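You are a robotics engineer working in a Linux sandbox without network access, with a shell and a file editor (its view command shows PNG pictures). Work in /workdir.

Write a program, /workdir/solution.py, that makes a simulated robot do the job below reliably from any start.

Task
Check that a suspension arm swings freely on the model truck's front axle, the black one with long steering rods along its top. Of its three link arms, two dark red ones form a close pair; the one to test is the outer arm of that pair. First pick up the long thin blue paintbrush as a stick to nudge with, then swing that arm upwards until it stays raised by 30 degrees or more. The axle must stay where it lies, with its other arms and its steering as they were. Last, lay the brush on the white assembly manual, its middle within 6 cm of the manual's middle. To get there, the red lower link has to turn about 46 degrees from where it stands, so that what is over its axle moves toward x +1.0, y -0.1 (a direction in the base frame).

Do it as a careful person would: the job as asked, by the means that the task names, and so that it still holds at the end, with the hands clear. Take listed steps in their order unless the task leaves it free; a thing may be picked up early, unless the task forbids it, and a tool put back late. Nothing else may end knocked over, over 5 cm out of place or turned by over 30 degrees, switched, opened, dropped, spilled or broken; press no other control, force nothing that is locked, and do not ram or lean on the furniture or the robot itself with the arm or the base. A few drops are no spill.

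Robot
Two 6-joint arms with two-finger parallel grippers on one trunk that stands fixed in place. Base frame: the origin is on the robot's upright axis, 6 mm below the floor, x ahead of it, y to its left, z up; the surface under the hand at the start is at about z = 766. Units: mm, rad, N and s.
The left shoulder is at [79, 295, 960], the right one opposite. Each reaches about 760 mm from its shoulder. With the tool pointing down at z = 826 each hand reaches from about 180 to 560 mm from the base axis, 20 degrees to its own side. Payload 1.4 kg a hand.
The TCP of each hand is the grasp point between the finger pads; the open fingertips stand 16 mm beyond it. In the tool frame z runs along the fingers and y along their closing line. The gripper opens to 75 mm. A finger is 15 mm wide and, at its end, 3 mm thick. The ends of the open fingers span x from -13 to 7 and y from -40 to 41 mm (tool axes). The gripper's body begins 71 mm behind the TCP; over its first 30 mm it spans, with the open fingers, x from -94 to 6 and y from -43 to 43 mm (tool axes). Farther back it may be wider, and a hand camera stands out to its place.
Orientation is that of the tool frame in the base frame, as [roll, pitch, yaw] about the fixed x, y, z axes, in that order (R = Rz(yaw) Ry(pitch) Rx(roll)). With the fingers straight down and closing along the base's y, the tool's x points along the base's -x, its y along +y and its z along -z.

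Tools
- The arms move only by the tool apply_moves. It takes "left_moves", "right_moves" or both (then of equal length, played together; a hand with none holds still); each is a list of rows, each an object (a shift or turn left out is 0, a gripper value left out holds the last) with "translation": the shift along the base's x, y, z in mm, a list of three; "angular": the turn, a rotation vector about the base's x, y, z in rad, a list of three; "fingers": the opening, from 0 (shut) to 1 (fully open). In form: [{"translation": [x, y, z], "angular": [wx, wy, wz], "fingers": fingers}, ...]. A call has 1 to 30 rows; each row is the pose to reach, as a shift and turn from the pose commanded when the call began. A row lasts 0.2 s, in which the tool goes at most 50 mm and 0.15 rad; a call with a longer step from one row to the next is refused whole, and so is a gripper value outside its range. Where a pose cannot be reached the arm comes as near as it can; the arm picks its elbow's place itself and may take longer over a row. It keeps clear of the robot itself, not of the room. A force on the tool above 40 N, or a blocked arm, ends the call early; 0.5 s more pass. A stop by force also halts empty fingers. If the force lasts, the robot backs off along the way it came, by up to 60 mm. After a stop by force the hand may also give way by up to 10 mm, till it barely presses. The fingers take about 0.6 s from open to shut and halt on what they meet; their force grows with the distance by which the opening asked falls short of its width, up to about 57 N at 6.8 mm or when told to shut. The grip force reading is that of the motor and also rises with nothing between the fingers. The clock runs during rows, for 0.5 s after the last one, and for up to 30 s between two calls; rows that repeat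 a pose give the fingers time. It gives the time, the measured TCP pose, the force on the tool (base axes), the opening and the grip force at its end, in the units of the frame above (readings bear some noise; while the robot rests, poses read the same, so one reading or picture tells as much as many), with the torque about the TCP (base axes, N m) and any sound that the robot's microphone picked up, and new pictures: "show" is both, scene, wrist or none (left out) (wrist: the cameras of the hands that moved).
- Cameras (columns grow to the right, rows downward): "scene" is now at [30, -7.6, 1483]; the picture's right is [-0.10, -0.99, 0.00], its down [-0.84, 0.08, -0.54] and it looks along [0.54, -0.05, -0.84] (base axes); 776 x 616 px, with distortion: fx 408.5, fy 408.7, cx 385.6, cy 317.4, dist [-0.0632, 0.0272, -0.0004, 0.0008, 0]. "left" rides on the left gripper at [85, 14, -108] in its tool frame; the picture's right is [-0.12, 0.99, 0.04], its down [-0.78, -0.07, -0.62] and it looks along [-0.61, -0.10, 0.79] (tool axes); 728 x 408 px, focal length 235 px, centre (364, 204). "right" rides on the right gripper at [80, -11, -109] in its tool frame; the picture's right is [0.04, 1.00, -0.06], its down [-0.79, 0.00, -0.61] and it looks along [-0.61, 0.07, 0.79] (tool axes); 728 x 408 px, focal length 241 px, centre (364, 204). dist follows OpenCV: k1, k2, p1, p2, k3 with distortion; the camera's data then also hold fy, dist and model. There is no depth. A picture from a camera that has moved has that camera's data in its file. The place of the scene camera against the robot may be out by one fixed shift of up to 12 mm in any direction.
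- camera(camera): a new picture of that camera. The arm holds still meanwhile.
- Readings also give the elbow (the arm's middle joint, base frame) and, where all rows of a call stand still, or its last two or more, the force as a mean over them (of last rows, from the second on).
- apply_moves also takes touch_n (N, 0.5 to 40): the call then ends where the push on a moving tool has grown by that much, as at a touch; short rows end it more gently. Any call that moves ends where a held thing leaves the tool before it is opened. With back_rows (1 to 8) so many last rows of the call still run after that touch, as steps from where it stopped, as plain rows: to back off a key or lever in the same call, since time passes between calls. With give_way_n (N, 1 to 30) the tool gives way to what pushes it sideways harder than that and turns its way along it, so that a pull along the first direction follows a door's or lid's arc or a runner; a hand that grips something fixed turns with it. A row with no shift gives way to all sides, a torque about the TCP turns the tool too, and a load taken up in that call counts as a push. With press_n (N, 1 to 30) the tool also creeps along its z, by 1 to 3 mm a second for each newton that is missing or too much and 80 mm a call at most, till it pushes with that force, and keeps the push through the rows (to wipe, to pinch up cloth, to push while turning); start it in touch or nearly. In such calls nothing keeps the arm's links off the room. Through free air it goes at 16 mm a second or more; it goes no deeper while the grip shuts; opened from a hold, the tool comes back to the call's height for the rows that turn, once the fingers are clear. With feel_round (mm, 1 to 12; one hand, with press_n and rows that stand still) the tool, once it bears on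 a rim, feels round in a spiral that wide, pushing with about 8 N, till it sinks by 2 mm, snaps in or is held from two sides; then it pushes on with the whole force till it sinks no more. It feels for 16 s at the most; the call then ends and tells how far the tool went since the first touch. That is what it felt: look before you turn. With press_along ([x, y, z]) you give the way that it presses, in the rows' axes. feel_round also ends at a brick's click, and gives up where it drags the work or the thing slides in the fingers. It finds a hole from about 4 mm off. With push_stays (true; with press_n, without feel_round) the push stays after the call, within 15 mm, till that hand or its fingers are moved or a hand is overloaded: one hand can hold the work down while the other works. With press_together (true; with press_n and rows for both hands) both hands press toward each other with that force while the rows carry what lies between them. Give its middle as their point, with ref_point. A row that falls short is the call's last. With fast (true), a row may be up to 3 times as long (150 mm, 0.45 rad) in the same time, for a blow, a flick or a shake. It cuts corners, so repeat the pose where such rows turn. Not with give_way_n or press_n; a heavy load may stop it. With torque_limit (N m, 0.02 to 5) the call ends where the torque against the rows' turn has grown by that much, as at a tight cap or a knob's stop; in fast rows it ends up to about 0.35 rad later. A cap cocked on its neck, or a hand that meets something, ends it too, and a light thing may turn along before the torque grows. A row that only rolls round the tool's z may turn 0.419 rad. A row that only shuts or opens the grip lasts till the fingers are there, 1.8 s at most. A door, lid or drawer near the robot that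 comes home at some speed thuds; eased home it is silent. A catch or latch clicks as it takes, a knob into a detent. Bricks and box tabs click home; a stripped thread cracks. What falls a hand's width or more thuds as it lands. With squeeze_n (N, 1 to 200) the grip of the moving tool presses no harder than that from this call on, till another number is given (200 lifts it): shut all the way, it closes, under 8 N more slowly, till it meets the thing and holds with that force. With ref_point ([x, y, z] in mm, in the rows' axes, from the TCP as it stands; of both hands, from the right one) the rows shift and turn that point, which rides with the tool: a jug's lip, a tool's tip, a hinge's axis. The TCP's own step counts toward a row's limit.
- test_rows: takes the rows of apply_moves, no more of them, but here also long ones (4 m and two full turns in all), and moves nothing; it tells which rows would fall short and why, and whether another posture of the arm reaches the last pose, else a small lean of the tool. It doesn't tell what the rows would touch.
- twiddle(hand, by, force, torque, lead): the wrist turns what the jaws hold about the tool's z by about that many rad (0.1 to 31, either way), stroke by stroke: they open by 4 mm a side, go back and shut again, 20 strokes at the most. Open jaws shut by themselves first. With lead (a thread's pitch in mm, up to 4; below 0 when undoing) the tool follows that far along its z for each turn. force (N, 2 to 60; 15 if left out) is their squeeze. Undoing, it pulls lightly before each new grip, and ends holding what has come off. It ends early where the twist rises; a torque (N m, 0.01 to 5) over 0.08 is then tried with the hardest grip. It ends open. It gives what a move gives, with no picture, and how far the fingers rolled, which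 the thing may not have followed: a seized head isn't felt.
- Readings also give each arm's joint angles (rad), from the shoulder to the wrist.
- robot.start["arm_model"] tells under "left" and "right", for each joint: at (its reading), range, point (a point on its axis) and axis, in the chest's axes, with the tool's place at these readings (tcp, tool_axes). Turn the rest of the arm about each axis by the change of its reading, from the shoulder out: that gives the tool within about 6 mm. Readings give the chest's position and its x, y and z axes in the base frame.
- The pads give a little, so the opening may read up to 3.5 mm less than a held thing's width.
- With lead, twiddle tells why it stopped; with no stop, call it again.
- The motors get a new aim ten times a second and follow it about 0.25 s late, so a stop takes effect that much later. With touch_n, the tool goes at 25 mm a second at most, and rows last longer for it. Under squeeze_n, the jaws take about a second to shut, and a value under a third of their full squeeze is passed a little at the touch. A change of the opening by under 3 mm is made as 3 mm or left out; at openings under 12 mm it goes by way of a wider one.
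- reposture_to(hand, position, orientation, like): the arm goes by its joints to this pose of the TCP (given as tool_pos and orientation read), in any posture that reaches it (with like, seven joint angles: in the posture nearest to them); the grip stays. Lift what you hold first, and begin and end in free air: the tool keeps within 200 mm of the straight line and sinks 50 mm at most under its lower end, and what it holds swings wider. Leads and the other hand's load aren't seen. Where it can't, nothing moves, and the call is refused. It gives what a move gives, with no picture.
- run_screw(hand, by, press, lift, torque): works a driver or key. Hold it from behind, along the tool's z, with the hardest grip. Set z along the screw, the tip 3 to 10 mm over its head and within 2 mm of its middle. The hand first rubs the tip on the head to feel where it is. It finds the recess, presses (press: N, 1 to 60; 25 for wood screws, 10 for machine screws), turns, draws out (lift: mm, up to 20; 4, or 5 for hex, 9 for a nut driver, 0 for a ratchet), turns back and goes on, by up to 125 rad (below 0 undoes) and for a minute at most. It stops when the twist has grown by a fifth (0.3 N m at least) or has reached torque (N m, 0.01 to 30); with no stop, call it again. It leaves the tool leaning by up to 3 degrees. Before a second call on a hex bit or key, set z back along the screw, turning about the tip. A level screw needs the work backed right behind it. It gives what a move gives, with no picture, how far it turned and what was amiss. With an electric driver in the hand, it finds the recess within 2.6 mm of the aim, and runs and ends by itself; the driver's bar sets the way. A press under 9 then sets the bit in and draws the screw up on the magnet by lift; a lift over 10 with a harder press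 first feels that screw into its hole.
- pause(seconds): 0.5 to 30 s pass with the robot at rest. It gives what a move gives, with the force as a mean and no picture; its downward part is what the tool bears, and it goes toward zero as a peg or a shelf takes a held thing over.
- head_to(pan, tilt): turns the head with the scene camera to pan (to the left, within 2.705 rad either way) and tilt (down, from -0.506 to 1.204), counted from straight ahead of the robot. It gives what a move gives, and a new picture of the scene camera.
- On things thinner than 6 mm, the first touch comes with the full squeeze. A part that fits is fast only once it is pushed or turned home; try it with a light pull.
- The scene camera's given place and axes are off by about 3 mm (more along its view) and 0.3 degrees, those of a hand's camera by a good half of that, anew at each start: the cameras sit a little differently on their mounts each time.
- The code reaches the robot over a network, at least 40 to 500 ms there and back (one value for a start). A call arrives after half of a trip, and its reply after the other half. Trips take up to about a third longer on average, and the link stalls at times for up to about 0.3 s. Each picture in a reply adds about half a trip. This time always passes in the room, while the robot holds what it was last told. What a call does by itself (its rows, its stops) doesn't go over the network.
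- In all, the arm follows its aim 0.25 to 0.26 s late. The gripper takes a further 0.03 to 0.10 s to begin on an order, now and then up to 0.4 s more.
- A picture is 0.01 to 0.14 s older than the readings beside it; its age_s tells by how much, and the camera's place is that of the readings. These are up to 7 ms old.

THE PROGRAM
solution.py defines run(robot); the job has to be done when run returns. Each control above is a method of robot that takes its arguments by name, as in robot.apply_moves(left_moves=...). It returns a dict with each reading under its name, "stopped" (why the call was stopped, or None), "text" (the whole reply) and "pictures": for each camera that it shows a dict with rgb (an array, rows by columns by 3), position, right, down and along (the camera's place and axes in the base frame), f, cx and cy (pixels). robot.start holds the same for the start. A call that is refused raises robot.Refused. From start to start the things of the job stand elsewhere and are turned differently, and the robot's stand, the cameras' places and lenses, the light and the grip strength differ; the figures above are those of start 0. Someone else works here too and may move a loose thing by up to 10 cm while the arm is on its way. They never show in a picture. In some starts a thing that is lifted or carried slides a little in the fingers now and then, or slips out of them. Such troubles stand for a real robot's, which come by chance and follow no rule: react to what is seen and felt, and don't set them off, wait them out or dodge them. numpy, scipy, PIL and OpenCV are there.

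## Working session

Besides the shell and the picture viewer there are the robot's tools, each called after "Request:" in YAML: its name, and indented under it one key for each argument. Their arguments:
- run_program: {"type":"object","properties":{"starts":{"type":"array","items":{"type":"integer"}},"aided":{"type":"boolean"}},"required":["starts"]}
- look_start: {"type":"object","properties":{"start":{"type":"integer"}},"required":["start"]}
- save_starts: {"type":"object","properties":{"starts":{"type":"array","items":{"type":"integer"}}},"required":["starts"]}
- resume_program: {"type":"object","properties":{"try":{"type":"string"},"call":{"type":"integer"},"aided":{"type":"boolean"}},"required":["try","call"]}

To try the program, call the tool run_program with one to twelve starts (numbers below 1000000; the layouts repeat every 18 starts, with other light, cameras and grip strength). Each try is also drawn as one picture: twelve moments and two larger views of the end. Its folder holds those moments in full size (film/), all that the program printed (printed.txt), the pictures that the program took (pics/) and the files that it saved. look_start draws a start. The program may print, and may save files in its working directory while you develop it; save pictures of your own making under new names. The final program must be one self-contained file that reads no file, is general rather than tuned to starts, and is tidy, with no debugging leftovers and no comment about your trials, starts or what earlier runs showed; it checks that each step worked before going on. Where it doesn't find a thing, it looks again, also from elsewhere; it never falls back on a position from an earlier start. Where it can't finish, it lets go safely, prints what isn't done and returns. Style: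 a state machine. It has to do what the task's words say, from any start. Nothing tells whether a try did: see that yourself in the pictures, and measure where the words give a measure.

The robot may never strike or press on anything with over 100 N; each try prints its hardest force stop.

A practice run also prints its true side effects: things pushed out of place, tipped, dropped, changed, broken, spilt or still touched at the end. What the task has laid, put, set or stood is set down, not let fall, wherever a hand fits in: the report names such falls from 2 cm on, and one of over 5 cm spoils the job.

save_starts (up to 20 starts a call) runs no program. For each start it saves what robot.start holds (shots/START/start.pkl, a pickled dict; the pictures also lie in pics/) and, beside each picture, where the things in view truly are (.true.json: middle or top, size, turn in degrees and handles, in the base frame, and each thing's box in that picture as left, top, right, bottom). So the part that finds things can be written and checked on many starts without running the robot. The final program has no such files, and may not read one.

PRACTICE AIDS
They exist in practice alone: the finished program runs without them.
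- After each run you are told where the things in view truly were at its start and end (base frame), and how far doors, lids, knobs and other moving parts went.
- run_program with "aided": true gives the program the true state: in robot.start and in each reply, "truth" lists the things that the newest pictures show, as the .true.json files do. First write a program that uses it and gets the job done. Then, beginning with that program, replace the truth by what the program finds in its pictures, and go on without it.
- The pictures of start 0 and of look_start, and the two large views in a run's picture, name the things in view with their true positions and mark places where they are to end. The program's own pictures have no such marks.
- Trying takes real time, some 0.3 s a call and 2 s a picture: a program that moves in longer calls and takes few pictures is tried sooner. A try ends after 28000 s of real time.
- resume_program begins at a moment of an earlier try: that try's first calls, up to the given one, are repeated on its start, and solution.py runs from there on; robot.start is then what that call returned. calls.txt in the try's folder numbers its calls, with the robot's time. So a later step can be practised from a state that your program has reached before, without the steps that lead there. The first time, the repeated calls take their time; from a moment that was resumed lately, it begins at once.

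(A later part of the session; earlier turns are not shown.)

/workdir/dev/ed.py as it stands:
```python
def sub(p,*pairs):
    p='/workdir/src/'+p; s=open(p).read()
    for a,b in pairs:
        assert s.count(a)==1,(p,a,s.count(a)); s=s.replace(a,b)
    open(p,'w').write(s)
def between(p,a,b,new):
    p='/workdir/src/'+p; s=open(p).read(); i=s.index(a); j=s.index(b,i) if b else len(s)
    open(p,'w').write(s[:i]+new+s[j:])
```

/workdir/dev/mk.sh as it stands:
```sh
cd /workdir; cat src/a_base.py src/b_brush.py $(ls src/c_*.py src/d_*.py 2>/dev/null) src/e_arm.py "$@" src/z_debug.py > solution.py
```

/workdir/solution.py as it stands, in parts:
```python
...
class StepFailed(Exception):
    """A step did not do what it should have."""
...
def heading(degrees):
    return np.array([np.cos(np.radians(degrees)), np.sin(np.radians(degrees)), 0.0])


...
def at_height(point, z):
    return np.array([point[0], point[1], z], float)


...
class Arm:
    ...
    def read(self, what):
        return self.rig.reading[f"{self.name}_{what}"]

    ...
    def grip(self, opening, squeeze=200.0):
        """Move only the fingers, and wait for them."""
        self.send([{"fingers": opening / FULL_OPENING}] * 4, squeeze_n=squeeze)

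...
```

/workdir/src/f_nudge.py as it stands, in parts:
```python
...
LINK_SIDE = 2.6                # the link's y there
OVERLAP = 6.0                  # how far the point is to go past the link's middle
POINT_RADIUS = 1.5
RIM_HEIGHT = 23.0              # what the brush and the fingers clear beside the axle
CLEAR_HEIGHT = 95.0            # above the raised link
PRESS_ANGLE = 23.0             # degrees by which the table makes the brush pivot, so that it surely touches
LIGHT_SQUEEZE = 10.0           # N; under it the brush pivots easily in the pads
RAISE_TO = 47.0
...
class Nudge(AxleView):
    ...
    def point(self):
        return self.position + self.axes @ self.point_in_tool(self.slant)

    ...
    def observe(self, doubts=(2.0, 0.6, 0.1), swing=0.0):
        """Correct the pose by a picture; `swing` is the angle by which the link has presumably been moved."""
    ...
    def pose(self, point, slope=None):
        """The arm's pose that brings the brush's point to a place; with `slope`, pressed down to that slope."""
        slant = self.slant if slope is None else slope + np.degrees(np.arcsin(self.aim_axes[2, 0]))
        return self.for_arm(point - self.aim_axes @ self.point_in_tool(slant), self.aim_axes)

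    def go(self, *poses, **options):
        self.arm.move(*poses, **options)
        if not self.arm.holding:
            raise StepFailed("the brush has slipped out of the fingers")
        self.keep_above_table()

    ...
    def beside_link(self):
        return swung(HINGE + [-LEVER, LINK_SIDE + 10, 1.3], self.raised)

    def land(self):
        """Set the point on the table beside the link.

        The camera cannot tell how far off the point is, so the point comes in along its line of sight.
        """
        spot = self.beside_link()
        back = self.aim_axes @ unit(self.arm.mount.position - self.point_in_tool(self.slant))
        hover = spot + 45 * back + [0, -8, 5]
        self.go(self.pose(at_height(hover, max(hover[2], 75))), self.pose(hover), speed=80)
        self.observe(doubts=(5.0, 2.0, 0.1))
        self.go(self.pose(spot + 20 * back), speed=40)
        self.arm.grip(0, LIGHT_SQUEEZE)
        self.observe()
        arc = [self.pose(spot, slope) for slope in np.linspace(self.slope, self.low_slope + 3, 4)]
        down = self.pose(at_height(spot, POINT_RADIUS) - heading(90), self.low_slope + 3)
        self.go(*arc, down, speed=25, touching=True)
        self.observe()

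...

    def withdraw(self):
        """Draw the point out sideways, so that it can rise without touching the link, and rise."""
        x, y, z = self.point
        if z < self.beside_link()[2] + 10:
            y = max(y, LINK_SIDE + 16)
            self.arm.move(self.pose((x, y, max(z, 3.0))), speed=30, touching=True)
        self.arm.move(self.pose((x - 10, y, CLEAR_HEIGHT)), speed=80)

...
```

```bash
cd /workdir && awk '/survey/{c++} c==1' runs/017_start76/out.txt | grep -v " pic " | sed 's/ \+/ /g; s/,//g' | cut -c1-260 | head -50; ls runs/018_start76/pics | head -60 | tr '\n' ' '
```

```text
survey tip [ -6.2 -55. 95. ] slope 22 raised 0.2 out 60.5 TRUE tip [ -5.3 -51.5 92. ] slope 22 raised 0.0
 #43 l t 91.5 at [489.9 189. 857.7] err [-0.3 0.1 2.8] [-0.4 -0.5 0.1] F [1.2 0.0 2.0] w 4.3 57.4 B [490.0 239.0 890.0] yaw 91.0 z [805.0 976.0] L -0.8 [545.0 184.0 765.0] 0.11
observe tip [-52. -23.1 46.1] slope 52 raised 0.2 out 59.3 TRUE tip [-51.2 -25.6 48. ] slope 48 raised 0.0
 #45 l t 93.9 at [491.3 210.1 834.4] err [-0.4 -0.4 -0. ] [-0.2 0.1 0.1] F [10.1 -5.1 -0.1] w 4.3 57.4 B [493.0 259.0 866.0] yaw 89.0 z [781.0 952.0] L -0.8 [545.0 184.0 765.0] 0.11
observe tip [-54.5 -3.1 21.3] slope 53 raised 0.2 out 59.8 TRUE tip [-53.1 -5.1 23.5] slope 49 raised 0.0
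 #48 l t 99.8 at [497.5 242. 805.5] err [2.2 2.1 6.8] [ 1. -0.4 -0.2] F [-1.6 0.9 2.6] w 4.6 19.2 B [498.0 297.0 835.0] yaw 89.0 z [758.0 913.0] L -0.8 [545.0 184.0 765.0] 0.11
observe tip [-51.6 22.2 3.2] slope 41 raised 0.2 out 59.2 TRUE tip [-51.4 24.1 1.5] slope 42 raised 0.0
 #50 l t 102.5 at [494.3 228.1 802. ] err [-0.2 2. -0.5] [ 0.4 0.2 -0. ] F [-4.4 2.8 1.3] w 4.6 18.7 B [496.0 286.0 827.0] yaw 89.0 z [758.0 897.0] L -0.8 [545.0 184.0 765.0] 0.11
observe tip [-52.8 6.5 1.5] slope 37 raised 0.1 out 59.2 TRUE tip [-51.6 6.8 1. ] slope 37 raised 0.0
 #52 l t 104.5 at [493.5 226.3 801.4] err [0.2 4. 1. ] [0.6 0.1 0.3] F [-4.8 1.9 1.4] w 4.6 18.9 B [495.0 285.0 826.0] yaw 89.0 z [758.0 894.0] L -0.8 [545.0 184.0 765.0] 0.11
observe tip [-53.3 4.5 1.7] slope 36 raised 0.1 out 59.2 TRUE tip [-52.2 2.5 1.5] slope 36 raised 0.0
 #54 l t 106.7 at [492.1 221.3 800.1] err [-0.8 3.2 0.5] [ 0.6 -0. 0.2] F [-5.3 3.2 0.7] w 4.6 18.4 B [494.0 281.0 823.0] yaw 89.0 z [758.0 889.0] L -0.5 [544.0 184.0 765.0] 0.09
observe tip [-53.2 -0.2 2. ] slope 35 raised 0.1 out 58.5 TRUE tip [-51.8 -0.2 1. ] slope 35 raised 0.3
 #56 l t 108.8 at [491.7 220.8 800.2] err [0.5 5.1 2.2] [0.5 0.3 0.1] F [-5.4 3.2 1.4] w 4.6 18.7 B [493.0 281.0 823.0] yaw 90.0 z [758.0 889.0] L -0.4 [544.0 184.0 765.0] 0.09
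observe tip [-53.2 -0.7 2.2] slope 34 raised 0.1 out 59.0 TRUE tip [-51.2 -0.1 1. ] slope 35 raised 0.4
 #59 l t 112.7 at [491.8 221.3 807.4] err [-1.5 1.7 -6.2] [ 0.3 0.5 -0.2] F [-0.7 -0.1 -1.6] w 4.2 57.0 B [493.0 278.0 830.0] yaw 89.0 z [764.0 895.0] L 6.8 [543.0 183.0 765.0] 0.06
observe tip [-53.1 -0.5 8.9] slope 35 raised 7.1 out 58.5 TRUE tip [-51.7 -0.6 8. ] slope 35 raised 7.6
 #61 l t 114.9 at [493.5 219.5 822.1] err [-0.7 -0.3 1.7] [-0. 0.1 0.1] F [-0.3 -0.1 -1.4] w 4.2 57.3 B [493.0 277.0 844.0] yaw 91.0 z [780.0 909.0] L 24.6 [542.0 183.0 765.0] 0.04
observe tip [-49.2 -2.4 25.4] slope 34 raised 24.4 out 58.5 TRUE tip [-47.4 -1.1 23. ] slope 34 raised 25.4
 #63 l t 117.3 at [501.5 220. 831.7] err [-1.5 1.2 -1.9] [ 0.3 0.2 -0. ] F [-4.8 1.0 -0.9] w 4.2 57.2 B [501.0 277.0 854.0] yaw 91.0 z [789.0 919.0] L 38.1 [542.0 182.0 765.0] 0.03
observe tip [-41.2 -1. 36.3] slope 34 raised 38.2 out 58.5 TRUE tip [-39.4 1. 32.5] slope 34 raised 38.9
 #65 l t 119.5 at [505.7 218.1 834.9] err [-0.2 -0.6 -0.8] [-0. 0.5 0.1] F [-11.8 5.4 0.4] w 4.2 57.4 B [505.0 275.0 858.0] yaw 91.0 z [793.0 922.0] L 46.2 [542.0 182.0 765.0] 0.03
observe tip [-36.3 -2.6 40. ] slope 34 raised 46.5 out 58.5 TRUE tip [-35.4 -1.3 37. ] slope 34 raised 47.0
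 #68 l t 123.7 at [509.5 239. 835.6] err [ 1.5 -0.2 0.6] [-0. -0.3 0.1] F [5.1 -2.4 -0.7] w 4.2 57.3 B [508.0 296.0 858.0] yaw 92.0 z [793.0 922.0] L 46.3 [542.0 182.0 765.0] 0.03
 #69 l t 125.5 at [498.6 240.1 888.3] err [ 0.6 -0.3 -1.6] [ 0.1 -0.1 -0. ] F [-2.5 1.5 -1.8] w 4.2 57.1 B [498.0 298.0 910.0] yaw 92.0 z [846.0 975.0] L 46.3 [542.0 182.0 765.0] 0.03
 #70 l t 127.8 at [525.1 166.4 886.6] err [ 1.9 -0.6 2.8] [-0.2 -0.1 0.2] F [5.1 -1.1 -0.8] w 4.2 56.4 B [524.0 228.0 879.0] yaw 92.0 z [868.0 889.0] L 46.3 [542.0 182.0 765.0] 0.03
000_left.json 000_left.png 000_right.json 000_right.png 000_scene.json 000_scene.png 004_scene.json 004_scene.png 008_left.json 008_left.png 010_left.json 010_left.png 012_left.json 012_left.png 015_left.json 015_left.png 018_left.json 018_left.png 033_scene.json 033_scene.png 037_left.json 037_left.png 039_left.json 039_left.png 041_left.json 041_left.png 047_left.json 047_left.png 053_left.json 053_left.png 055_left.json 055_left.png 059_left.json 059_left.png 062_left.json 062_left.png 064_left.json 064_left.png 066_left.json 066_left.png 069_left.json 069_left.png 071_left.json 071_left.png 073_left.json 073_left.png 077_left.json 077_left.png 079_left.json 079_left.png 082_left.json 082_left.png 088_left.json 088_left.png 099_scene.json 099_scene.png 103_right.json 103_right.png 105_right.json 105_right.png 
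```

```bash
cd /workdir && awk '/survey/{c++} c==1' runs/018_start77/out.txt | grep -v " pic " | sed 's/ \+/ /g; s/,//g; s/\.0\b//g' | cut -c1-200 | head -22
```

```text
survey tip [ 12.8 -55.6 119.1] slope 17 raised 0.2 out 48.5 TRUE tip [ 12.4 -53.4 119.5] slope 15 raised 0
 #19 l t 41 at [498.7 255.5 828.7] err [-1.7 1.3 -4. ] [0.2 0.4 0.2] F [-2.8 1.6 1.4] w 3.5 60.7 B [508 317 864] yaw 85 z [788 939] L -0.8 [556 249 762] 0.12
observe tip [-54.7 -23.5 34.4] slope 43 raised 0.2 out 47 TRUE tip [-53. -22.9 35. ] slope 41 raised 0
 #21 l t 42.7 at [502.5 278.7 818. ] err [ 0.5 0.2 -0.1] [ 0.1 -0.1 0.1] F [-2.6 0.5 1.2] w 3.5 60.5 B [514 339 854] yaw 83 z [777 930] L -0.8 [556 249 762] 0.12
observe tip [-56.2 -0.6 21.3] slope 43 raised 0.1 out 46.7 TRUE tip [-56.1 -0.2 21.5] slope 41 raised 0
 #24 l t 47.4 at [508.3 299.7 788.7] err [1.6 0.3 6.5] [ 0.2 -0.5 0.1] F [-2 0.8 2.2] w 4 12 B [520 371 815] yaw 83 z [755 875] L -0.8 [556 249 762] 0.12
observe tip [-51.4 19.2 2.3] slope 32 raised 0.1 out 46.7 TRUE tip [-50.6 20.7 1.5] slope 31 raised 0
 #26 l t 49 at [506.9 286. 788.6] err [ 1.5 -0.2 2. ] [ 0. -0.5 0.2] F [-2.3 1.7 -0.2] w 4 11.7 B [519 357 814] yaw 83 z [755 872] L -0.8 [556 249 762] 0.12
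observe tip [-51.4 5.3 1.7] slope 32 raised 0.1 out 46.7 TRUE tip [-49.9 5.8 2. ] slope 30 raised 0
 #28 l t 50.3 at [506.9 280.9 789.3] err [1.8 0.1 2.3] [-0. -0.1 -0. ] F [-4.6 0.9 0.4] w 4 11.2 B [519 352 813] yaw 83 z [755 871] L -0.8 [556 249 762] 0.12
observe tip [-50.7 -0.1 1.9] slope 32 raised 0.1 out 46.7 TRUE tip [-49.3 0.5 1.5] slope 30 raised 0
 #30 l t 51.6 at [507.1 279.7 788.6] err [2.9 2. 1. ] [-0. -0.4 0.2] F [6.2 -0.7 -0.7] w 4 12.2 B [519 351 813] yaw 83 z [755 870] L -0.8 [556 249 762] 0.12
observe tip [-50. -0.8 2.1] slope 31 raised 0.1 out 46.2 TRUE tip [-49.2 -0.7 2. ] slope 30 raised 0
 #33 l t 54.5 at [509.9 283.7 796.7] err [0.2 0.1 0.9] [ 0.1 0.1 -0.1] F [-4 0.4 0.9] w 3.5 59.5 B [524 358 808] yaw 83 z [769 848] L 15.7 [554 248 762] 0.08
observe tip [-45.8 -1.9 17.8] slope 20 raised 13.4 out 46.2 TRUE tip [-43.2 1.5 15. ] slope 20 raised 16.5
 #35 l t 56 at [514.2 286.2 806.4] err [-0.2 1.3 0.5] [ 0.2 0.1 -0.2] F [-6.6 0.1 0.3] w 3.5 60 B [530 362 812] yaw 83 z [780 845] L 30.9 [554 248 762] 0.08
observe tip [-41.8 0.8 30.3] slope 16 raised 28.2 out 46.2 TRUE tip [-37.6 3.7 26. ] slope 16 raised 31.7
 #37 l t 57.7 at [522.5 283.5 815.2] err [-0.1 1. 0.4] [-0.2 -0.1 0. ] F [-7.4 0.6 0.6] w 3.5 60 B [539 361 820] yaw 83 z [789 852] L 48.8 [554 248 762] 0.08
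observe tip [-32.3 0.7 41.8] slope 16 raised 47.7 out 46.2 TRUE tip [-28.6 3.1 35. ] slope 15 raised 49.6
 #40 l t 60.5 at [524.4 301.7 815.1] err [-0. 0.6 -0.4] [ 0.1 -0.2 0.2] F [-3.5 0 0.5] w 3.5 59.6 B [541 377 821] yaw 83 z [788 853] L 49 [554 248 762] 0.08
 #41 l t 62.1 at [515.3 302.4 868.5] err [ 0.8 0. -0.2] [ 0.1 -0.1 0.2] F [1.5 -0.8 -3.1] w 3.5 60.6 B [532 377 873] yaw 83 z [841 906] L 49 [554 248 762] 0.08
 #42 l t 63.7 at [543.8 225.7 877. ] err [ 0.7 -1.1 0.8] [-0.3 -0.3 0.2] F [1.1 -0.6 0.2] w 3.5 60 B [556 303 880] yaw 85 z [865 894] L 49 [554 248 762] 0.08
```

```bash
cd /workdir && cp src/f_nudge.py dev/f_nudge_018.py && cat > /tmp/e.py <<'EOF'
exec(open('/workdir/dev/ed.py').read())
between('src/f_nudge.py',"        arc = [self.pose(spot, slope)","    def withdraw(self):",'''        ground, slope = at_height(spot, POINT_RADIUS) - heading(90), self.low_slope + 3
        arc = [self.pose(spot, between) for between in np.linspace(self.slope, slope, 4)]
        self.go(*arc, self.pose(ground, slope), speed=25, touching=True)
        self.observe()
        if self.slope > slope + 2.5:           # the soft arm has given way instead of the brush
            self.go(self.pose(ground, slope - min(self.slope - slope, 8.0)), speed=25, touching=True)
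            self.observe()

    def deepest(self):
        """The y to which the point can slide along the table before the sloping brush wedges against the link."""
        slope = np.radians(self.slope)
        depth = ((self.beside_link()[2] - POINT_RADIUS) * np.cos(slope) - TOUCH_DISTANCE) / max(np.sin(slope), 0.1)
        return LINK_SIDE - np.clip(depth, 1.5, OVERLAP)

    def slide_under(self):
        """Slide the point along the table under the link, as the hand sinks a little more."""
        x, link_at, lag = self.beside_link()[0], self.shift[1], 0.0
        for _ in range(8):
            if self.point[1] < max(self.deepest() + 1.5, LINK_SIDE - OVERLAP / 2):
                return
            if self.shift[1] - link_at > 8:
                raise StepFailed("the brush pushes the link aside")
            y = max(self.deepest(), min(self.point[1] - 5.5, LINK_SIDE + 2)) - lag
            self.go(self.pose((x, y, POINT_RADIUS), max(self.low_slope, self.slope - 2)), speed=18, touching=True)
            lag = np.clip(self.point[1] - y, 0.0, 4.0)
            self.observe()
        raise StepFailed("the brush does not get under the link")

    def lift(self):
        """Carry the link up along its arc, a stretch at a time.

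        Where the point has to go farther in, it first dips clear of the link, so as not to push the axle aside.
        """
        start = self.raised
        lever = -self.point[0] / np.cos(np.radians(start))

        def under_link(angle, y, dip=0.0):
            return self.pose((-lever * np.cos(np.radians(max(angle, start))), y,
                              POINT_RADIUS + lever * np.sin(np.radians(angle)) - dip))

        self.arm.grip(0)
        for _ in range(8):
            _, y, z = self.point
            angle = np.degrees(np.arcsin(np.clip((z - POINT_RADIUS) / lever, 0.0, 0.9)))
            if self.raised > RAISE_TO - 4:
                return
            if self.raised < angle - 12:
                raise StepFailed("the link does not follow the brush")
            way, goal = [], angle + np.clip(0.7 * (RAISE_TO - self.raised), 2.5, 15.0)
            if y > LINK_SIDE - 0.6 * OVERLAP and z > DIP + POINT_RADIUS:
                way = [under_link(angle, y, DIP), under_link(angle, LINK_SIDE - OVERLAP, DIP)]
                y = LINK_SIDE - OVERLAP
            self.go(*way, *[under_link(between, y) for between in np.linspace(angle, goal, 4)[1:]], speed=25)
            self.observe(doubts=(2.0, 0.6, 8.0), swing=max(goal - max(angle, start), 0.0))

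''')
sub('src/f_nudge.py',("POINT_RADIUS = 1.5\n","POINT_RADIUS = 1.5\nTOUCH_DISTANCE = 3.9           # between the middle lines of the link and the point when they touch\nDIP = 5.0\n"))
EOF
python /tmp/e.py && sed -n '/def land/,/def withdraw/p' src/f_nudge.py | head -30; cat dev/ed.py; bash dev/mk.sh src/f_nudge.py src/g_job.py && python -c "import ast;ast.parse(open('solution.py').read())"
```

```text
def sub(p,*pairs):
    p='/workdir/src/'+p; s=open(p).read()
    for a,b in pairs:
        assert s.count(a)==1,(p,a,s.count(a)); s=s.replace(a,b)
    open(p,'w').write(s)
def between(p,a,b,new):
    p='/workdir/src/'+p; s=open(p).read(); i=s.index(a); j=s.index(b,i) if b else len(s)
    open(p,'w').write(s[:i]+new+s[j:])Traceback (most recent call last):
  File "/tmp/e.py", line 2, in <module>
    between('src/f_nudge.py',"        arc = [self.pose(spot, slope)","    def withdraw(self):",'''        ground, slope = at_height(spot, POINT_RADIUS) - heading(90), self.low_slope + 3
    ~~~~~~~^^^^^^^^^^^^^^^^^^^^^^^^^^^^^^^^^^^^^^^^^^^^^^^^^^^^^^^^^^^^^^^^^^^^^^^^^^^^^^^^^^^^^^^^^^^^^^^^^^^^^^^^^^^^^^^^^^^^^^^^^^^^^^^^^^^^^^^^^^^^^^^^^^^^^^^^^^^^^^^^^^^^^^^^^^^^^^
            arc = [self.pose(spot, between) for between in np.linspace(self.slope, slope, 4)]
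            ^^^^^^^^^^^^^^^^^^^^^^^^^^^^^^^^^^^^^^^^^^^^^^^^^^^^^^^^^^^^^^^^^^^^^^^^^^^^^^^^^
    ...<52 lines>...
    
    
    ''')
    ^^^^
  File "<string>", line 7, in between
FileNotFoundError: [Errno 2] No such file or directory: '/workdir/src/src/f_nudge.py'
```

```bash
cd /workdir && sed -i "s#'src/f_nudge.py'#'f_nudge.py'#" /tmp/e.py && python /tmp/e.py && sed -n '/def land/,/def deepest/p' src/f_nudge.py | head -30; bash dev/mk.sh src/f_nudge.py src/g_job.py && python -c "import ast;ast.parse(open('solution.py').read())"
```

```text
    def land(self):
        """Set the point on the table beside the link.

        The camera cannot tell how far off the point is, so the point comes in along its line of sight.
        """
        spot = self.beside_link()
        back = self.aim_axes @ unit(self.arm.mount.position - self.point_in_tool(self.slant))
        hover = spot + 45 * back + [0, -8, 5]
        self.go(self.pose(at_height(hover, max(hover[2], 75))), self.pose(hover), speed=80)
        self.observe(doubts=(5.0, 2.0, 0.1))
        self.go(self.pose(spot + 20 * back), speed=40)
        self.arm.grip(0, LIGHT_SQUEEZE)
        self.observe()
        ground, slope = at_height(spot, POINT_RADIUS) - heading(90), self.low_slope + 3
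        arc = [self.pose(spot, between) for between in np.linspace(self.slope, slope, 4)]
        self.go(*arc, self.pose(ground, slope), speed=25, touching=True)
        self.observe()
        if self.slope > slope + 2.5:           # the soft arm has given way instead of the brush
            self.go(self.pose(ground, slope - min(self.slope - slope, 8.0)), speed=25, touching=True)
            self.observe()

    def deepest(self):
```

Request:
run_program:
  starts: [76,77,74,80,81,82]
  aided: true

```text
start 76: the program ran to its end; ended at 209 s after 102 calls; force stops 0; side effects: none; picture: runs/019_start76/film.png
truly, at the start (base frame, mm): grease brush middle [369.0, 27.0, 763.0], turned 116.0 degrees; red lower link middle [494.0, 192.0, 766.0], turned to -0.8 degrees (shut 0.0, open 53.0); assembly manual middle [472.0, -293.0, 761.0], turned 95.0 degrees; link bracket middle [472.0, -57.0, 763.0], turned -12.0 degrees; loop strap length middle [546.0, -72.0, 815.0], turned to -0.0 degrees (shut 0.0, open 75.0); loop strap length middle [545.0, -66.0, 809.0], turned to -0.0 degrees (shut 0.0, open 75.0); loop strap length middle [543.0, -64.0, 801.0], turned to -0.1 degrees (shut 0.0, open 75.0); loop strap length middle [541.0, -63.0, 790.0], turned to -0.1 degrees (shut 0.0, open 75.0); servo lead middle [499.0, -8.0, 763.0]; red upper link middle [495.0, 167.0, 776.0], turned to -0.6 degrees (shut 0.0, open 55.0); front lower link middle [493.0, 130.0, 773.0], turned to -0.6 degrees (shut 0.0, open 45.0); loop strap length middle [541.0, -63.0, 778.0], turned to -0.0 degrees (shut 0.0, open 75.0); hook strap middle [594.0, -98.0, 836.0], turned to -0.0 degrees (shut 0.0, open 75.0); hook strap length middle [588.0, -96.0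, 821.0], turned to -0.0 degrees (shut 0.0, open 75.0); hook strap length middle [581.0, -93.0, 804.0], turned to -0.0 degrees (shut 0.0, open 75.0); battery tray middle [554.0, -54.0, 781.0], turned -125.0 degrees
truly, at the end (base frame, mm): grease brush middle [468.0, -283.0, 768.0], turned -176.0 degrees; red lower link middle [511.0, 190.0, 803.0], turned to 46.6 degrees (shut 0.0, open 53.0); assembly manual middle [472.0, -293.0, 761.0], turned 95.0 degrees; radio switch middle [416.0, -755.0, 944.0], turned to -24.0 degrees (shut -24.0, open 24.0); upper case spine middle [517.0, 405.0, 766.0], turned to 0.2 degrees (shut 0.0, open 100.0); steering wheel middle [366.0, -779.0, 905.0], turned to -0.0 degrees (shut 0.0, open 35.0); manual page middle [472.0, -293.0, 764.0], its own corners [[620.0, -387.0, 765.0], [600.0, -173.0, 764.0], [323.0, -199.0, 764.0], [343.0, -413.0, 765.0]], 100% lying open; bit handle middle [542.0, 381.0, 776.0], turned 128.0 degrees; servo horn middle [579.0, -542.0, 801.0], turned to 25.0 degrees (shut 0.0, open 90.0); receiver box middle [490.0, -666.0, 784.0], turned -125.0 degrees; radio transmitter middle [417.0, -778.0, 866.0], turned -121.0 degrees; spare servo middle [570.0, -541.0, 777.0], turned -42.0 degrees; tool case middle [560.0, 349.0, 768.0], turned -52.0 degrees; throttle trigger middle [404.0, -799.0, 860.0], turned to -0.0 degrees (shut 0.0, open 22.0); tool case lid middle [561.0, 346.0, 764.0], turned to 0.2 degrees (shut 0.0, open 100.0); hex bit middle [578.0, 372.0, 772.0], turned 128.0 degrees
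truly, parts that move: red lower link turns from 0 (shut) to 53 (open) degrees: -0.8 at the start, -0.8 to 46.6 on the way, 46.6 at the end; loop strap length turns from 0 (shut) to 75 (open) degrees: -0 at the start, -0 to -0 on the way, -0 at the end; loop strap length turns from 0 (shut) to 75 (open) degrees: -0 at the start, -0 to -0 on the way, -0 at the end; loop strap length turns from 0 (shut) to 75 (open) degrees: -0.1 at the start, -0.1 to -0.1 on the way, -0.1 at the end; loop strap length turns from 0 (shut) to 75 (open) degrees: -0.1 at the start, -0.1 to -0.1 on the way, -0.1 at the end; red upper link turns from 0 (shut) to 55 (open) degrees: -0.6 at the start, -0.9 to -0.6 on the way, -0.9 at the end; front lower link turns from 0 (shut) to 45 (open) degrees: -0.6 at the start, -1 to -0.6 on the way, -1 at the end; loop strap length turns from 0 (shut) to 75 (open) degrees: -0 at the start, -0 to -0 on the way, -0 at the end

start 77: the program ran to its end; ended at 180 s after 103 calls; force stops 0; side effects: none; picture: runs/019_start77/film.png
truly, at the start (base frame, mm): grease brush middle [259.0, -84.0, 760.0], turned -127.0 degrees; red lower link middle [505.0, 258.0, 763.0], turned to -0.8 degrees (shut 0.0, open 53.0); assembly manual middle [534.0, -255.0, 758.0], turned 85.0 degrees; link bracket middle [467.0, -27.0, 760.0], turned -35.0 degrees; loop strap middle [519.0, -47.0, 801.0], turned to -0.0 degrees (shut 0.0, open 75.0); loop strap length middle [525.0, -37.0, 808.0], turned to -0.0 degrees (shut 0.0, open 75.0); loop strap length middle [530.0, -28.0, 812.0], turned to -0.0 degrees (shut 0.0, open 75.0); loop strap length middle [533.0, -21.0, 812.0], turned to -0.0 degrees (shut 0.0, open 75.0); loop strap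 length middle [535.0, -15.0, 807.0], turned to -0.0 degrees (shut 0.0, open 75.0); hook strap middle [557.0, -69.0, 834.0], turned to -0.0 degrees (shut 0.0, open 75.0); hook strap length middle [554.0, -64.0, 818.0], turned to -0.0 degrees (shut 0.0, open 75.0); hook strap length middle [550.0, -57.0, 801.0], turned to -0.0 degrees (shut 0.0, open 75.0); front lower link middle [503.0, 196.0, 770.0], turned to -0.6 degrees (shut 0.0, open 45.0); hook strap length middle [548.0, -53.0, 788.0], turned to -0.0 degrees (shut 0.0, open 75.0); red upper link middle [506.0, 232.0, 773.0], turned to -0.6 degrees (shut 0.0, open 55.0); battery tray middle [550.0, -10.0, 778.0], turned -160.0 degrees
truly, at the end (base frame, mm): grease brush middle [549.0, -255.0, 766.0], turned 148.0 degrees; red lower link middle [521.0, 256.0, 799.0], turned to 44.3 degrees (shut 0.0, open 53.0); assembly manual middle [534.0, -255.0, 758.0], turned 85.0 degrees; radio switch middle [344.0, -675.0, 941.0], turned to -24.0 degrees (shut -24.0, open 24.0); steering wheel middle [316.0, -723.0, 902.0], turned to -0.0 degrees (shut 0.0, open 35.0); radio transmitter middle [357.0, -693.0, 863.0], turned -87.0 degrees; receiver box middle [441.0, -535.0, 781.0], turned -110.0 degrees; upper case spine middle [568.0, 559.0, 763.0], turned to 0.1 degrees (shut 0.0, open 100.0); bit handle middle [583.0, 530.0, 772.0], turned 108.0 degrees; tool case middle [589.0, 496.0, 765.0], turned -72.0 degrees; servo horn middle [610.0, -487.0, 798.0], turned to 25.0 degrees (shut 0.0, open 90.0); tool case lid middle [589.0, 493.0, 760.0], turned to 0.2 degrees (shut 0.0, open 100.0); spare servo middle [602.0, -483.0, 774.0], turned -65.0 degrees; pack lead middle [553.0, -626.0, 759.0]; teal pack's plug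 middle [573.0, -587.0, 759.0], turned -174.0 degrees; red upper link middle [506.0, 232.0, 773.0], turned to -0.8 degrees (shut 0.0, open 55.0)
truly, parts that move: red lower link turns from 0 (shut) to 53 (open) degrees: -0.8 at the start, -0.8 to 44.3 on the way, 44.3 at the end; loop strap turns from 0 (shut) to 75 (open) degrees: -0 at the start, -0 to -0 on the way, -0 at the end; loop strap length turns from 0 (shut) to 75 (open) degrees: -0 at the start, -0 to -0 on the way, -0 at the end; loop strap length turns from 0 (shut) to 75 (open) degrees: -0 at the start, -0 to -0 on the way, -0 at the end; loop strap length turns from 0 (shut) to 75 (open) degrees: -0 at the start, -0 to -0 on the way, -0 at the end; loop strap length turns from 0 (shut) to 75 (open) degrees: -0 at the start, -0 to -0 on the way, -0 at the end; hook strap turns from 0 (shut) to 75 (open) degrees: -0 at the start, -0 to -0 on the way, -0 at the end; hook strap length turns from 0 (shut) to 75 (open) degrees: -0 at the start, -0 to -0 on the way, -0 at the end

start 74: the program ran to its end; ended at 140 s after 73 calls; force stops 0; side effects: none; picture: runs/019_start74/film.png
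truly, at the start (base frame, mm): grease brush middle [254.0, 111.0, 762.0], turned -111.0 degrees; red lower link middle [424.0, 327.0, 765.0], turned to -0.8 degrees (shut 0.0, open 53.0); assembly manual middle [464.0, -162.0, 760.0], turned 1.0 degrees; link bracket middle [453.0, 56.0, 762.0], turned -60.0 degrees; red upper link middle [430.0, 302.0, 775.0], turned to -0.6 degrees (shut 0.0, open 55.0); tool case middle [416.0, 458.0, 766.0], turned -76.0 degrees; tool case lid middle [416.0, 456.0, 762.0], turned to 0.2 degrees (shut 0.0, open 100.0); bit handle middle [413.0, 491.0, 773.0], turned 104.0 degrees; hex bit middle [446.0, 438.0, 769.0], turned 104.0 degrees; hex bit middle [449.0, 428.0, 769.0], turned 104.0 degrees; hex bit middle [453.0, 417.0, 769.0], turned 104.0 degrees; hex bit middle [445.0, 449.0, 769.0], turned 104.0 degrees; hex bit middle [441.0, 460.0, 769.0], turned 104.0 degrees; hex bit middle [440.0, 470.0, 769.0], turned 104.0 degrees; front lower link middle [436.0, 266.0, 772.0], turned to -0.6 degrees (shut 0.0, open 45.0); upper case spine middle [401.0, 520.0, 764.0], turned to 0.2 degrees (shut 0.0, open 100.0)
truly, at the end (base frame, mm): grease brush middle [469.0, -161.0, 768.0], turned -91.0 degrees; red lower link middle [440.0, 329.0, 801.0], turned to 44.1 degrees (shut 0.0, open 53.0); assembly manual middle [464.0, -162.0, 760.0], turned 1.0 degrees; bit handle middle [413.0, 491.0, 773.0], turned 104.0 degrees; upper case spine middle [401.0, 520.0, 764.0], turned to 0.2 degrees (shut 0.0, open 100.0); tool case middle [416.0, 458.0, 766.0], turned -76.0 degrees; tool case lid middle [416.0, 456.0, 762.0], turned to 0.2 degrees (shut 0.0, open 100.0); hex bit middle [440.0, 470.0, 769.0], turned 104.0 degrees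; hex bit middle [441.0, 460.0, 769.0], turned 104.0 degrees; hex bit middle [445.0, 449.0, 769.0], turned 104.0 degrees; hex bit middle [446.0, 438.0, 769.0], turned 104.0 degrees; hex bit middle [449.0, 428.0, 769.0], turned 104.0 degrees; hex bit middle [453.0, 417.0, 769.0], turned 104.0 degrees; right front stub shaft middle [485.0, 394.0, 774.0], turned to 0.0 degrees (shut 0.0, open 360.0); red upper link middle [430.0, 302.0, 775.0], turned to -0.9 degrees (shut 0.0, open 55.0); right steering knuckle middle [488.0, 378.0, 778.0], turned to 0.1 degrees (shut 0.0, open 32.0)
truly, parts that move: red lower link turns from 0 (shut) to 53 (open) degrees: -0.8 at the start, -0.8 to 44.1 on the way, 44.1 at the end; red upper link turns from 0 (shut) to 55 (open) degrees: -0.6 at the start, -0.9 to -0.6 on the way, -0.9 at the end; tool case lid turns from 0 (shut) to 100 (open) degrees: 0.2 at the start, 0.2 to 0.2 on the way, 0.2 at the end; front lower link turns from 0 (shut) to 45 (open) degrees: -0.6 at the start, -0.9 to -0.6 on the way, -0.9 at the end; upper case spine turns from 0 (shut) to 100 (open) degrees: 0.2 at the start, 0.2 to 0.2 on the way, 0.2 at the end; loop strap length turns from 0 (shut) to 75 (open) degrees: -0 at the start, -0 to -0 on the way, -0 at the end; loop strap length turns from 0 (shut) to 75 (open) degrees: -0 at the start, -0 to -0 on the way, -0 at the end; radio switch turns from -24 (shut) to 24 (open) degrees: -24 at the start, -24 to -24 on the way, -24 at the end

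start 80: the program ran to its end; ended at 129 s after 73 calls; force stops 0; side effects: none; picture: runs/019_start80/film.png
truly, at the start (base frame, mm): grease brush middle [284.0, 146.0, 759.0], turned -91.0 degrees; red lower link middle [480.0, 299.0, 762.0], turned to -0.8 degrees (shut 0.0, open 53.0); assembly manual middle [488.0, -201.0, 757.0], turned -107.0 degrees; hex bit middle [470.0, 419.0, 767.0], turned 59.0 degrees; hex bit middle [475.0, 429.0, 767.0], turned 59.0 degrees; hex bit middle [480.0, 440.0, 767.0], turned 59.0 degrees; hex bit middle [488.0, 448.0, 767.0], turned 59.0 degrees; tool case middle [473.0, 477.0, 763.0], turned -121.0 degrees; tool case lid middle [471.0, 475.0, 759.0], turned to 0.2 degrees (shut 0.0, open 100.0); hex bit middle [493.0, 459.0, 767.0], turned 59.0 degrees; hex bit middle [500.0, 468.0, 767.0], turned 59.0 degrees; red upper link middle [483.0, 273.0, 772.0], turned to -0.6 degrees (shut 0.0, open 55.0); bit handle middle [495.0, 503.0, 770.0], turned 59.0 degrees; right front stub shaft middle [550.0, 357.0, 771.0], turned to 0.0 degrees (shut 0.0, open 360.0); right steering knuckle middle [550.0, 340.0, 775.0], turned to 0.0 degrees (shut 0.0, open 32.0); front lower link middle [483.0, 237.0, 769.0], turned to -0.6 degrees (shut 0.0, open 45.0)
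truly, at the end (base frame, mm): grease brush middle [501.0, -211.0, 764.0], turned 164.0 degrees; red lower link middle [497.0, 298.0, 799.0], turned to 45.6 degrees (shut 0.0, open 53.0); assembly manual middle [488.0, -201.0, 757.0], turned -107.0 degrees; steering wheel middle [419.0, -679.0, 901.0], turned to -0.0 degrees (shut 0.0, open 35.0); tool case middle [473.0, 477.0, 763.0], turned -121.0 degrees; tool case lid middle [471.0, 475.0, 759.0], turned to 0.2 degrees (shut 0.0, open 100.0); hex bit middle [470.0, 419.0, 767.0], turned 59.0 degrees; hex bit middle [475.0, 429.0, 767.0], turned 59.0 degrees; hex bit middle [480.0, 440.0, 767.0], turned 59.0 degrees; hex bit middle [488.0, 448.0, 767.0], turned 59.0 degrees; hex bit middle [493.0, 459.0, 767.0], turned 59.0 degrees; bit handle middle [495.0, 503.0, 770.0], turned 59.0 degrees; radio transmitter middle [469.0, -674.0, 862.0], turned -117.0 degrees; hex bit middle [500.0, 468.0, 767.0], turned 59.0 degrees; receiver box middle [507.0, -482.0, 780.0], turned -88.0 degrees; red upper link middle [483.0, 273.0, 771.0], turned to -0.8 degrees (shut 0.0, open 55.0)
truly, parts that move: red lower link turns from 0 (shut) to 53 (open) degrees: -0.8 at the start, -0.8 to 45.6 on the way, 45.6 at the end; tool case lid turns from 0 (shut) to 100 (open) degrees: 0.2 at the start, 0.2 to 0.2 on the way, 0.2 at the end; red upper link turns from 0 (shut) to 55 (open) degrees: -0.6 at the start, -0.8 to -0.6 on the way, -0.8 at the end; right front stub shaft turns from 0 (shut) to 360 (open) degrees: 0 at the start, 0 to 0 on the way, 0 at the end; right steering knuckle turns from 0 (shut) to 32 (open) degrees: 0 at the start, 0 to 0.1 on the way, 0.1 at the end; front lower link turns from 0 (shut) to 45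 (open) degrees: -0.6 at the start, -0.8 to -0.6 on the way, -0.8 at the end; upper case spine turns from 0 (shut) to 100 (open) degrees: 0.2 at the start, 0.2 to 0.2 on the way, 0.2 at the end; steering wheel turns from 0 (shut) to 35 (open) degrees: -0 at the start, -0 to -0 on the way, -0 at the end

start 81: the program ran to its end; ended at 134 s after 75 calls; force stops 0; side effects: none; picture: runs/019_start81/film.png
truly, at the start (base frame, mm): grease brush middle [351.0, -34.0, 773.0], turned -99.0 degrees; red lower link middle [492.0, 256.0, 776.0], turned to -0.8 degrees (shut 0.0, open 53.0); assembly manual middle [547.0, -231.0, 771.0], turned -4.0 degrees; link bracket middle [513.0, -8.0, 773.0], turned -102.0 degrees; red upper link middle [496.0, 231.0, 786.0], turned to -0.6 degrees (shut 0.0, open 55.0); front lower link middle [497.0, 194.0, 783.0], turned to -0.7 degrees (shut 0.0, open 45.0); loop strap length middle [587.0, 7.0, 825.0], turned to -0.0 degrees (shut 0.0, open 75.0); loop strap length middle [588.0, 15.0, 825.0], turned to -0.0 degrees (shut 0.0, open 75.0); drag link middle [563.0, 193.0, 817.0], turned to 0.4 degrees (shut 0.0, open -70.0); loop strap length middle [587.0, 21.0, 819.0], turned to -0.0 degrees (shut 0.0, open 75.0); tie rod middle [567.0, 212.0, 812.0], turned to -0.0 degrees (shut 0.0, open 33.0); loop strap length middle [585.0, 24.0, 811.0], turned to -0.0 degrees (shut 0.0, open 75.0); loop strap length middle [584.0, 25.0, 800.0], turned to -0.1 degrees (shut 0.0, open 75.0); loop strap length middle [584.0, 24.0, 788.0], turned to -0.0 degrees (shut 0.0, open 75.0); front axle middle [555.0, 213.0, 786.0], turned 90.0 degrees; manual page middle [547.0, -231.0, 774.0], its own corners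 [[430.0, -361.0, 775.0], [644.0, -377.0, 774.0], [665.0, -100.0, 774.0], [451.0, -84.0, 775.0]], 100% lying open
truly, at the end (base frame, mm): grease brush middle [533.0, -235.0, 779.0], turned -92.0 degrees; red lower link middle [508.0, 256.0, 812.0], turned to 44.8 degrees (shut 0.0, open 53.0); assembly manual middle [547.0, -231.0, 771.0], turned -4.0 degrees; steering wheel middle [405.0, -707.0, 915.0], turned to -0.0 degrees (shut 0.0, open 35.0); radio transmitter middle [454.0, -723.0, 876.0], turned -140.0 degrees; tool case middle [553.0, 448.0, 778.0], turned -90.0 degrees; tool case lid middle [552.0, 445.0, 773.0], turned to 0.2 degrees (shut 0.0, open 100.0); bit handle middle [558.0, 481.0, 784.0], turned 90.0 degrees; upper case spine middle [553.0, 513.0, 776.0], turned to 0.2 degrees (shut 0.0, open 100.0); hex bit middle [580.0, 454.0, 781.0], turned 90.0 degrees; hex bit middle [579.0, 442.0, 781.0], turned 90.0 degrees; hex bit middle [578.0, 419.0, 781.0], turned 90.0 degrees; hex bit middle [580.0, 431.0, 781.0], turned 90.0 degrees; hex bit middle [579.0, 408.0, 781.0], turned 90.0 degrees; red upper link middle [496.0, 231.0, 786.0], turned to -0.8 degrees (shut 0.0, open 55.0); right front stub shaft middle [560.0, 316.0, 785.0], turned to 0.0 degrees (shut 0.0, open 360.0)
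truly, parts that move: red lower link turns from 0 (shut) to 53 (open) degrees: -0.8 at the start, -0.8 to 44.8 on the way, 44.8 at the end; red upper link turns from 0 (shut) to 55 (open) degrees: -0.6 at the start, -0.8 to -0.6 on the way, -0.8 at the end; front lower link turns from 0 (shut) to 45 (open) degrees: -0.7 at the start, -0.8 to -0.7 on the way, -0.8 at the end; loop strap length turns from 0 (shut) to 75 (open) degrees: -0 at the start, -0 to -0 on the way, -0 at the end; loop strap length turns from 0 (shut) to 75 (open) degrees: -0 at the start, -0 to -0 on the way, -0 at the end; drag link turns from 0 (shut) to -70 (open) degrees: 0.4 at the start, 0.4 to 0.6 on the way, 0.6 at the end; loop strap length turns from 0 (shut) to 75 (open) degrees: -0 at the start, -0.1 to -0 on the way, -0.1 at the end; tie rod turns from 0 (shut) to 33 (open) degrees: -0 at the start, -0.1 to -0 on the way, -0.1 at the end

start 82: the program ran to its end; ended at 190 s after 95 calls; force stops 0; side effects: none; picture: runs/019_start82/film.png
truly, at the start (base frame, mm): grease brush middle [349.0, 65.0, 774.0], turned 140.0 degrees; red lower link middle [460.0, 298.0, 778.0], turned to -0.8 degrees (shut 0.0, open 53.0); assembly manual middle [558.0, -195.0, 772.0], turned 98.0 degrees; red upper link middle [466.0, 273.0, 787.0], turned to -0.6 degrees (shut 0.0, open 55.0); front lower link middle [472.0, 237.0, 784.0], turned to -0.7 degrees (shut 0.0, open 45.0); loop strap length middle [567.0, 50.0, 826.0], turned to -0.0 degrees (shut 0.0, open 75.0); loop strap length middle [564.0, 56.0, 821.0], turned to -0.0 degrees (shut 0.0, open 75.0); loop strap length middle [561.0, 58.0, 812.0], turned to -0.1 degrees (shut 0.0, open 75.0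); servo lead middle [524.0, 111.0, 774.0]; loop strap length middle [559.0, 58.0, 802.0], turned to -0.1 degrees (shut 0.0, open 75.0); link bracket middle [556.0, -36.0, 775.0], turned -52.0 degrees; loop strap length middle [559.0, 58.0, 789.0], turned to -0.1 degrees (shut 0.0, open 75.0); drag link middle [538.0, 243.0, 819.0], turned to 0.4 degrees (shut 0.0, open -70.0); tie rod middle [539.0, 262.0, 814.0], turned to -0.0 degrees (shut 0.0, open 33.0); right steering knuckle middle [523.0, 349.0, 790.0], turned to 0.0 degrees (shut 0.0, open 32.0); front axle middle [527.0, 263.0, 787.0], turned 96.0 degrees
truly, at the end (base frame, mm): grease brush middle [550.0, -199.0, 780.0], turned -56.0 degrees; red lower link middle [475.0, 299.0, 813.0], turned to 43.0 degrees (shut 0.0, open 53.0); assembly manual middle [558.0, -195.0, 772.0], turned 98.0 degrees; upper case spine middle [448.0, 509.0, 777.0], turned to 0.2 degrees (shut 0.0, open 100.0); bit handle middle [474.0, 487.0, 786.0], turned 130.0 degrees; steering wheel middle [488.0, -642.0, 916.0], turned to -0.0 degrees (shut 0.0, open 35.0); tool case middle [492.0, 458.0, 779.0], turned -50.0 degrees; tool case lid middle [493.0, 455.0, 775.0], turned to 0.2 degrees (shut 0.0, open 100.0); hex bit middle [509.0, 481.0, 783.0], turned 130.0 degrees; hex bit middle [515.0, 471.0, 783.0], turned 130.0 degrees; hex bit middle [524.0, 463.0, 783.0], turned 130.0 degrees; radio switch middle [543.0, -642.0, 956.0], turned to -24.0 degrees (shut -24.0, open 24.0); hex bit middle [530.0, 453.0, 783.0], turned 130.0 degrees; right front stub shaft middle [520.0, 365.0, 787.0], turned to 0.0 degrees (shut 0.0, open 360.0); hex bit middle [538.0, 444.0, 783.0], turned 130.0 degrees; right steering knuckle middle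 [523.0, 348.0, 790.0], turned to 0.1 degrees (shut 0.0, open 32.0)
truly, parts that move: red lower link turns from 0 (shut) to 53 (open) degrees: -0.8 at the start, -0.8 to 43 on the way, 43 at the end; red upper link turns from 0 (shut) to 55 (open) degrees: -0.6 at the start, -0.9 to -0.6 on the way, -0.9 at the end; front lower link turns from 0 (shut) to 45 (open) degrees: -0.7 at the start, -0.9 to -0.7 on the way, -0.9 at the end; loop strap length turns from 0 (shut) to 75 (open) degrees: -0 at the start, -0 to -0 on the way, -0 at the end; loop strap length turns from 0 (shut) to 75 (open) degrees: -0 at the start, -0 to -0 on the way, -0 at the end; loop strap length turns from 0 (shut) to 75 (open) degrees: -0.1 at the start, -0.1 to -0.1 on the way, -0.1 at the end; loop strap length turns from 0 (shut) to 75 (open) degrees: -0.1 at the start, -0.1 to -0.1 on the way, -0.1 at the end; loop strap length turns from 0 (shut) to 75 (open) degrees: -0.1 at the start, -0.1 to -0.1 on the way, -0.1 at the end
```

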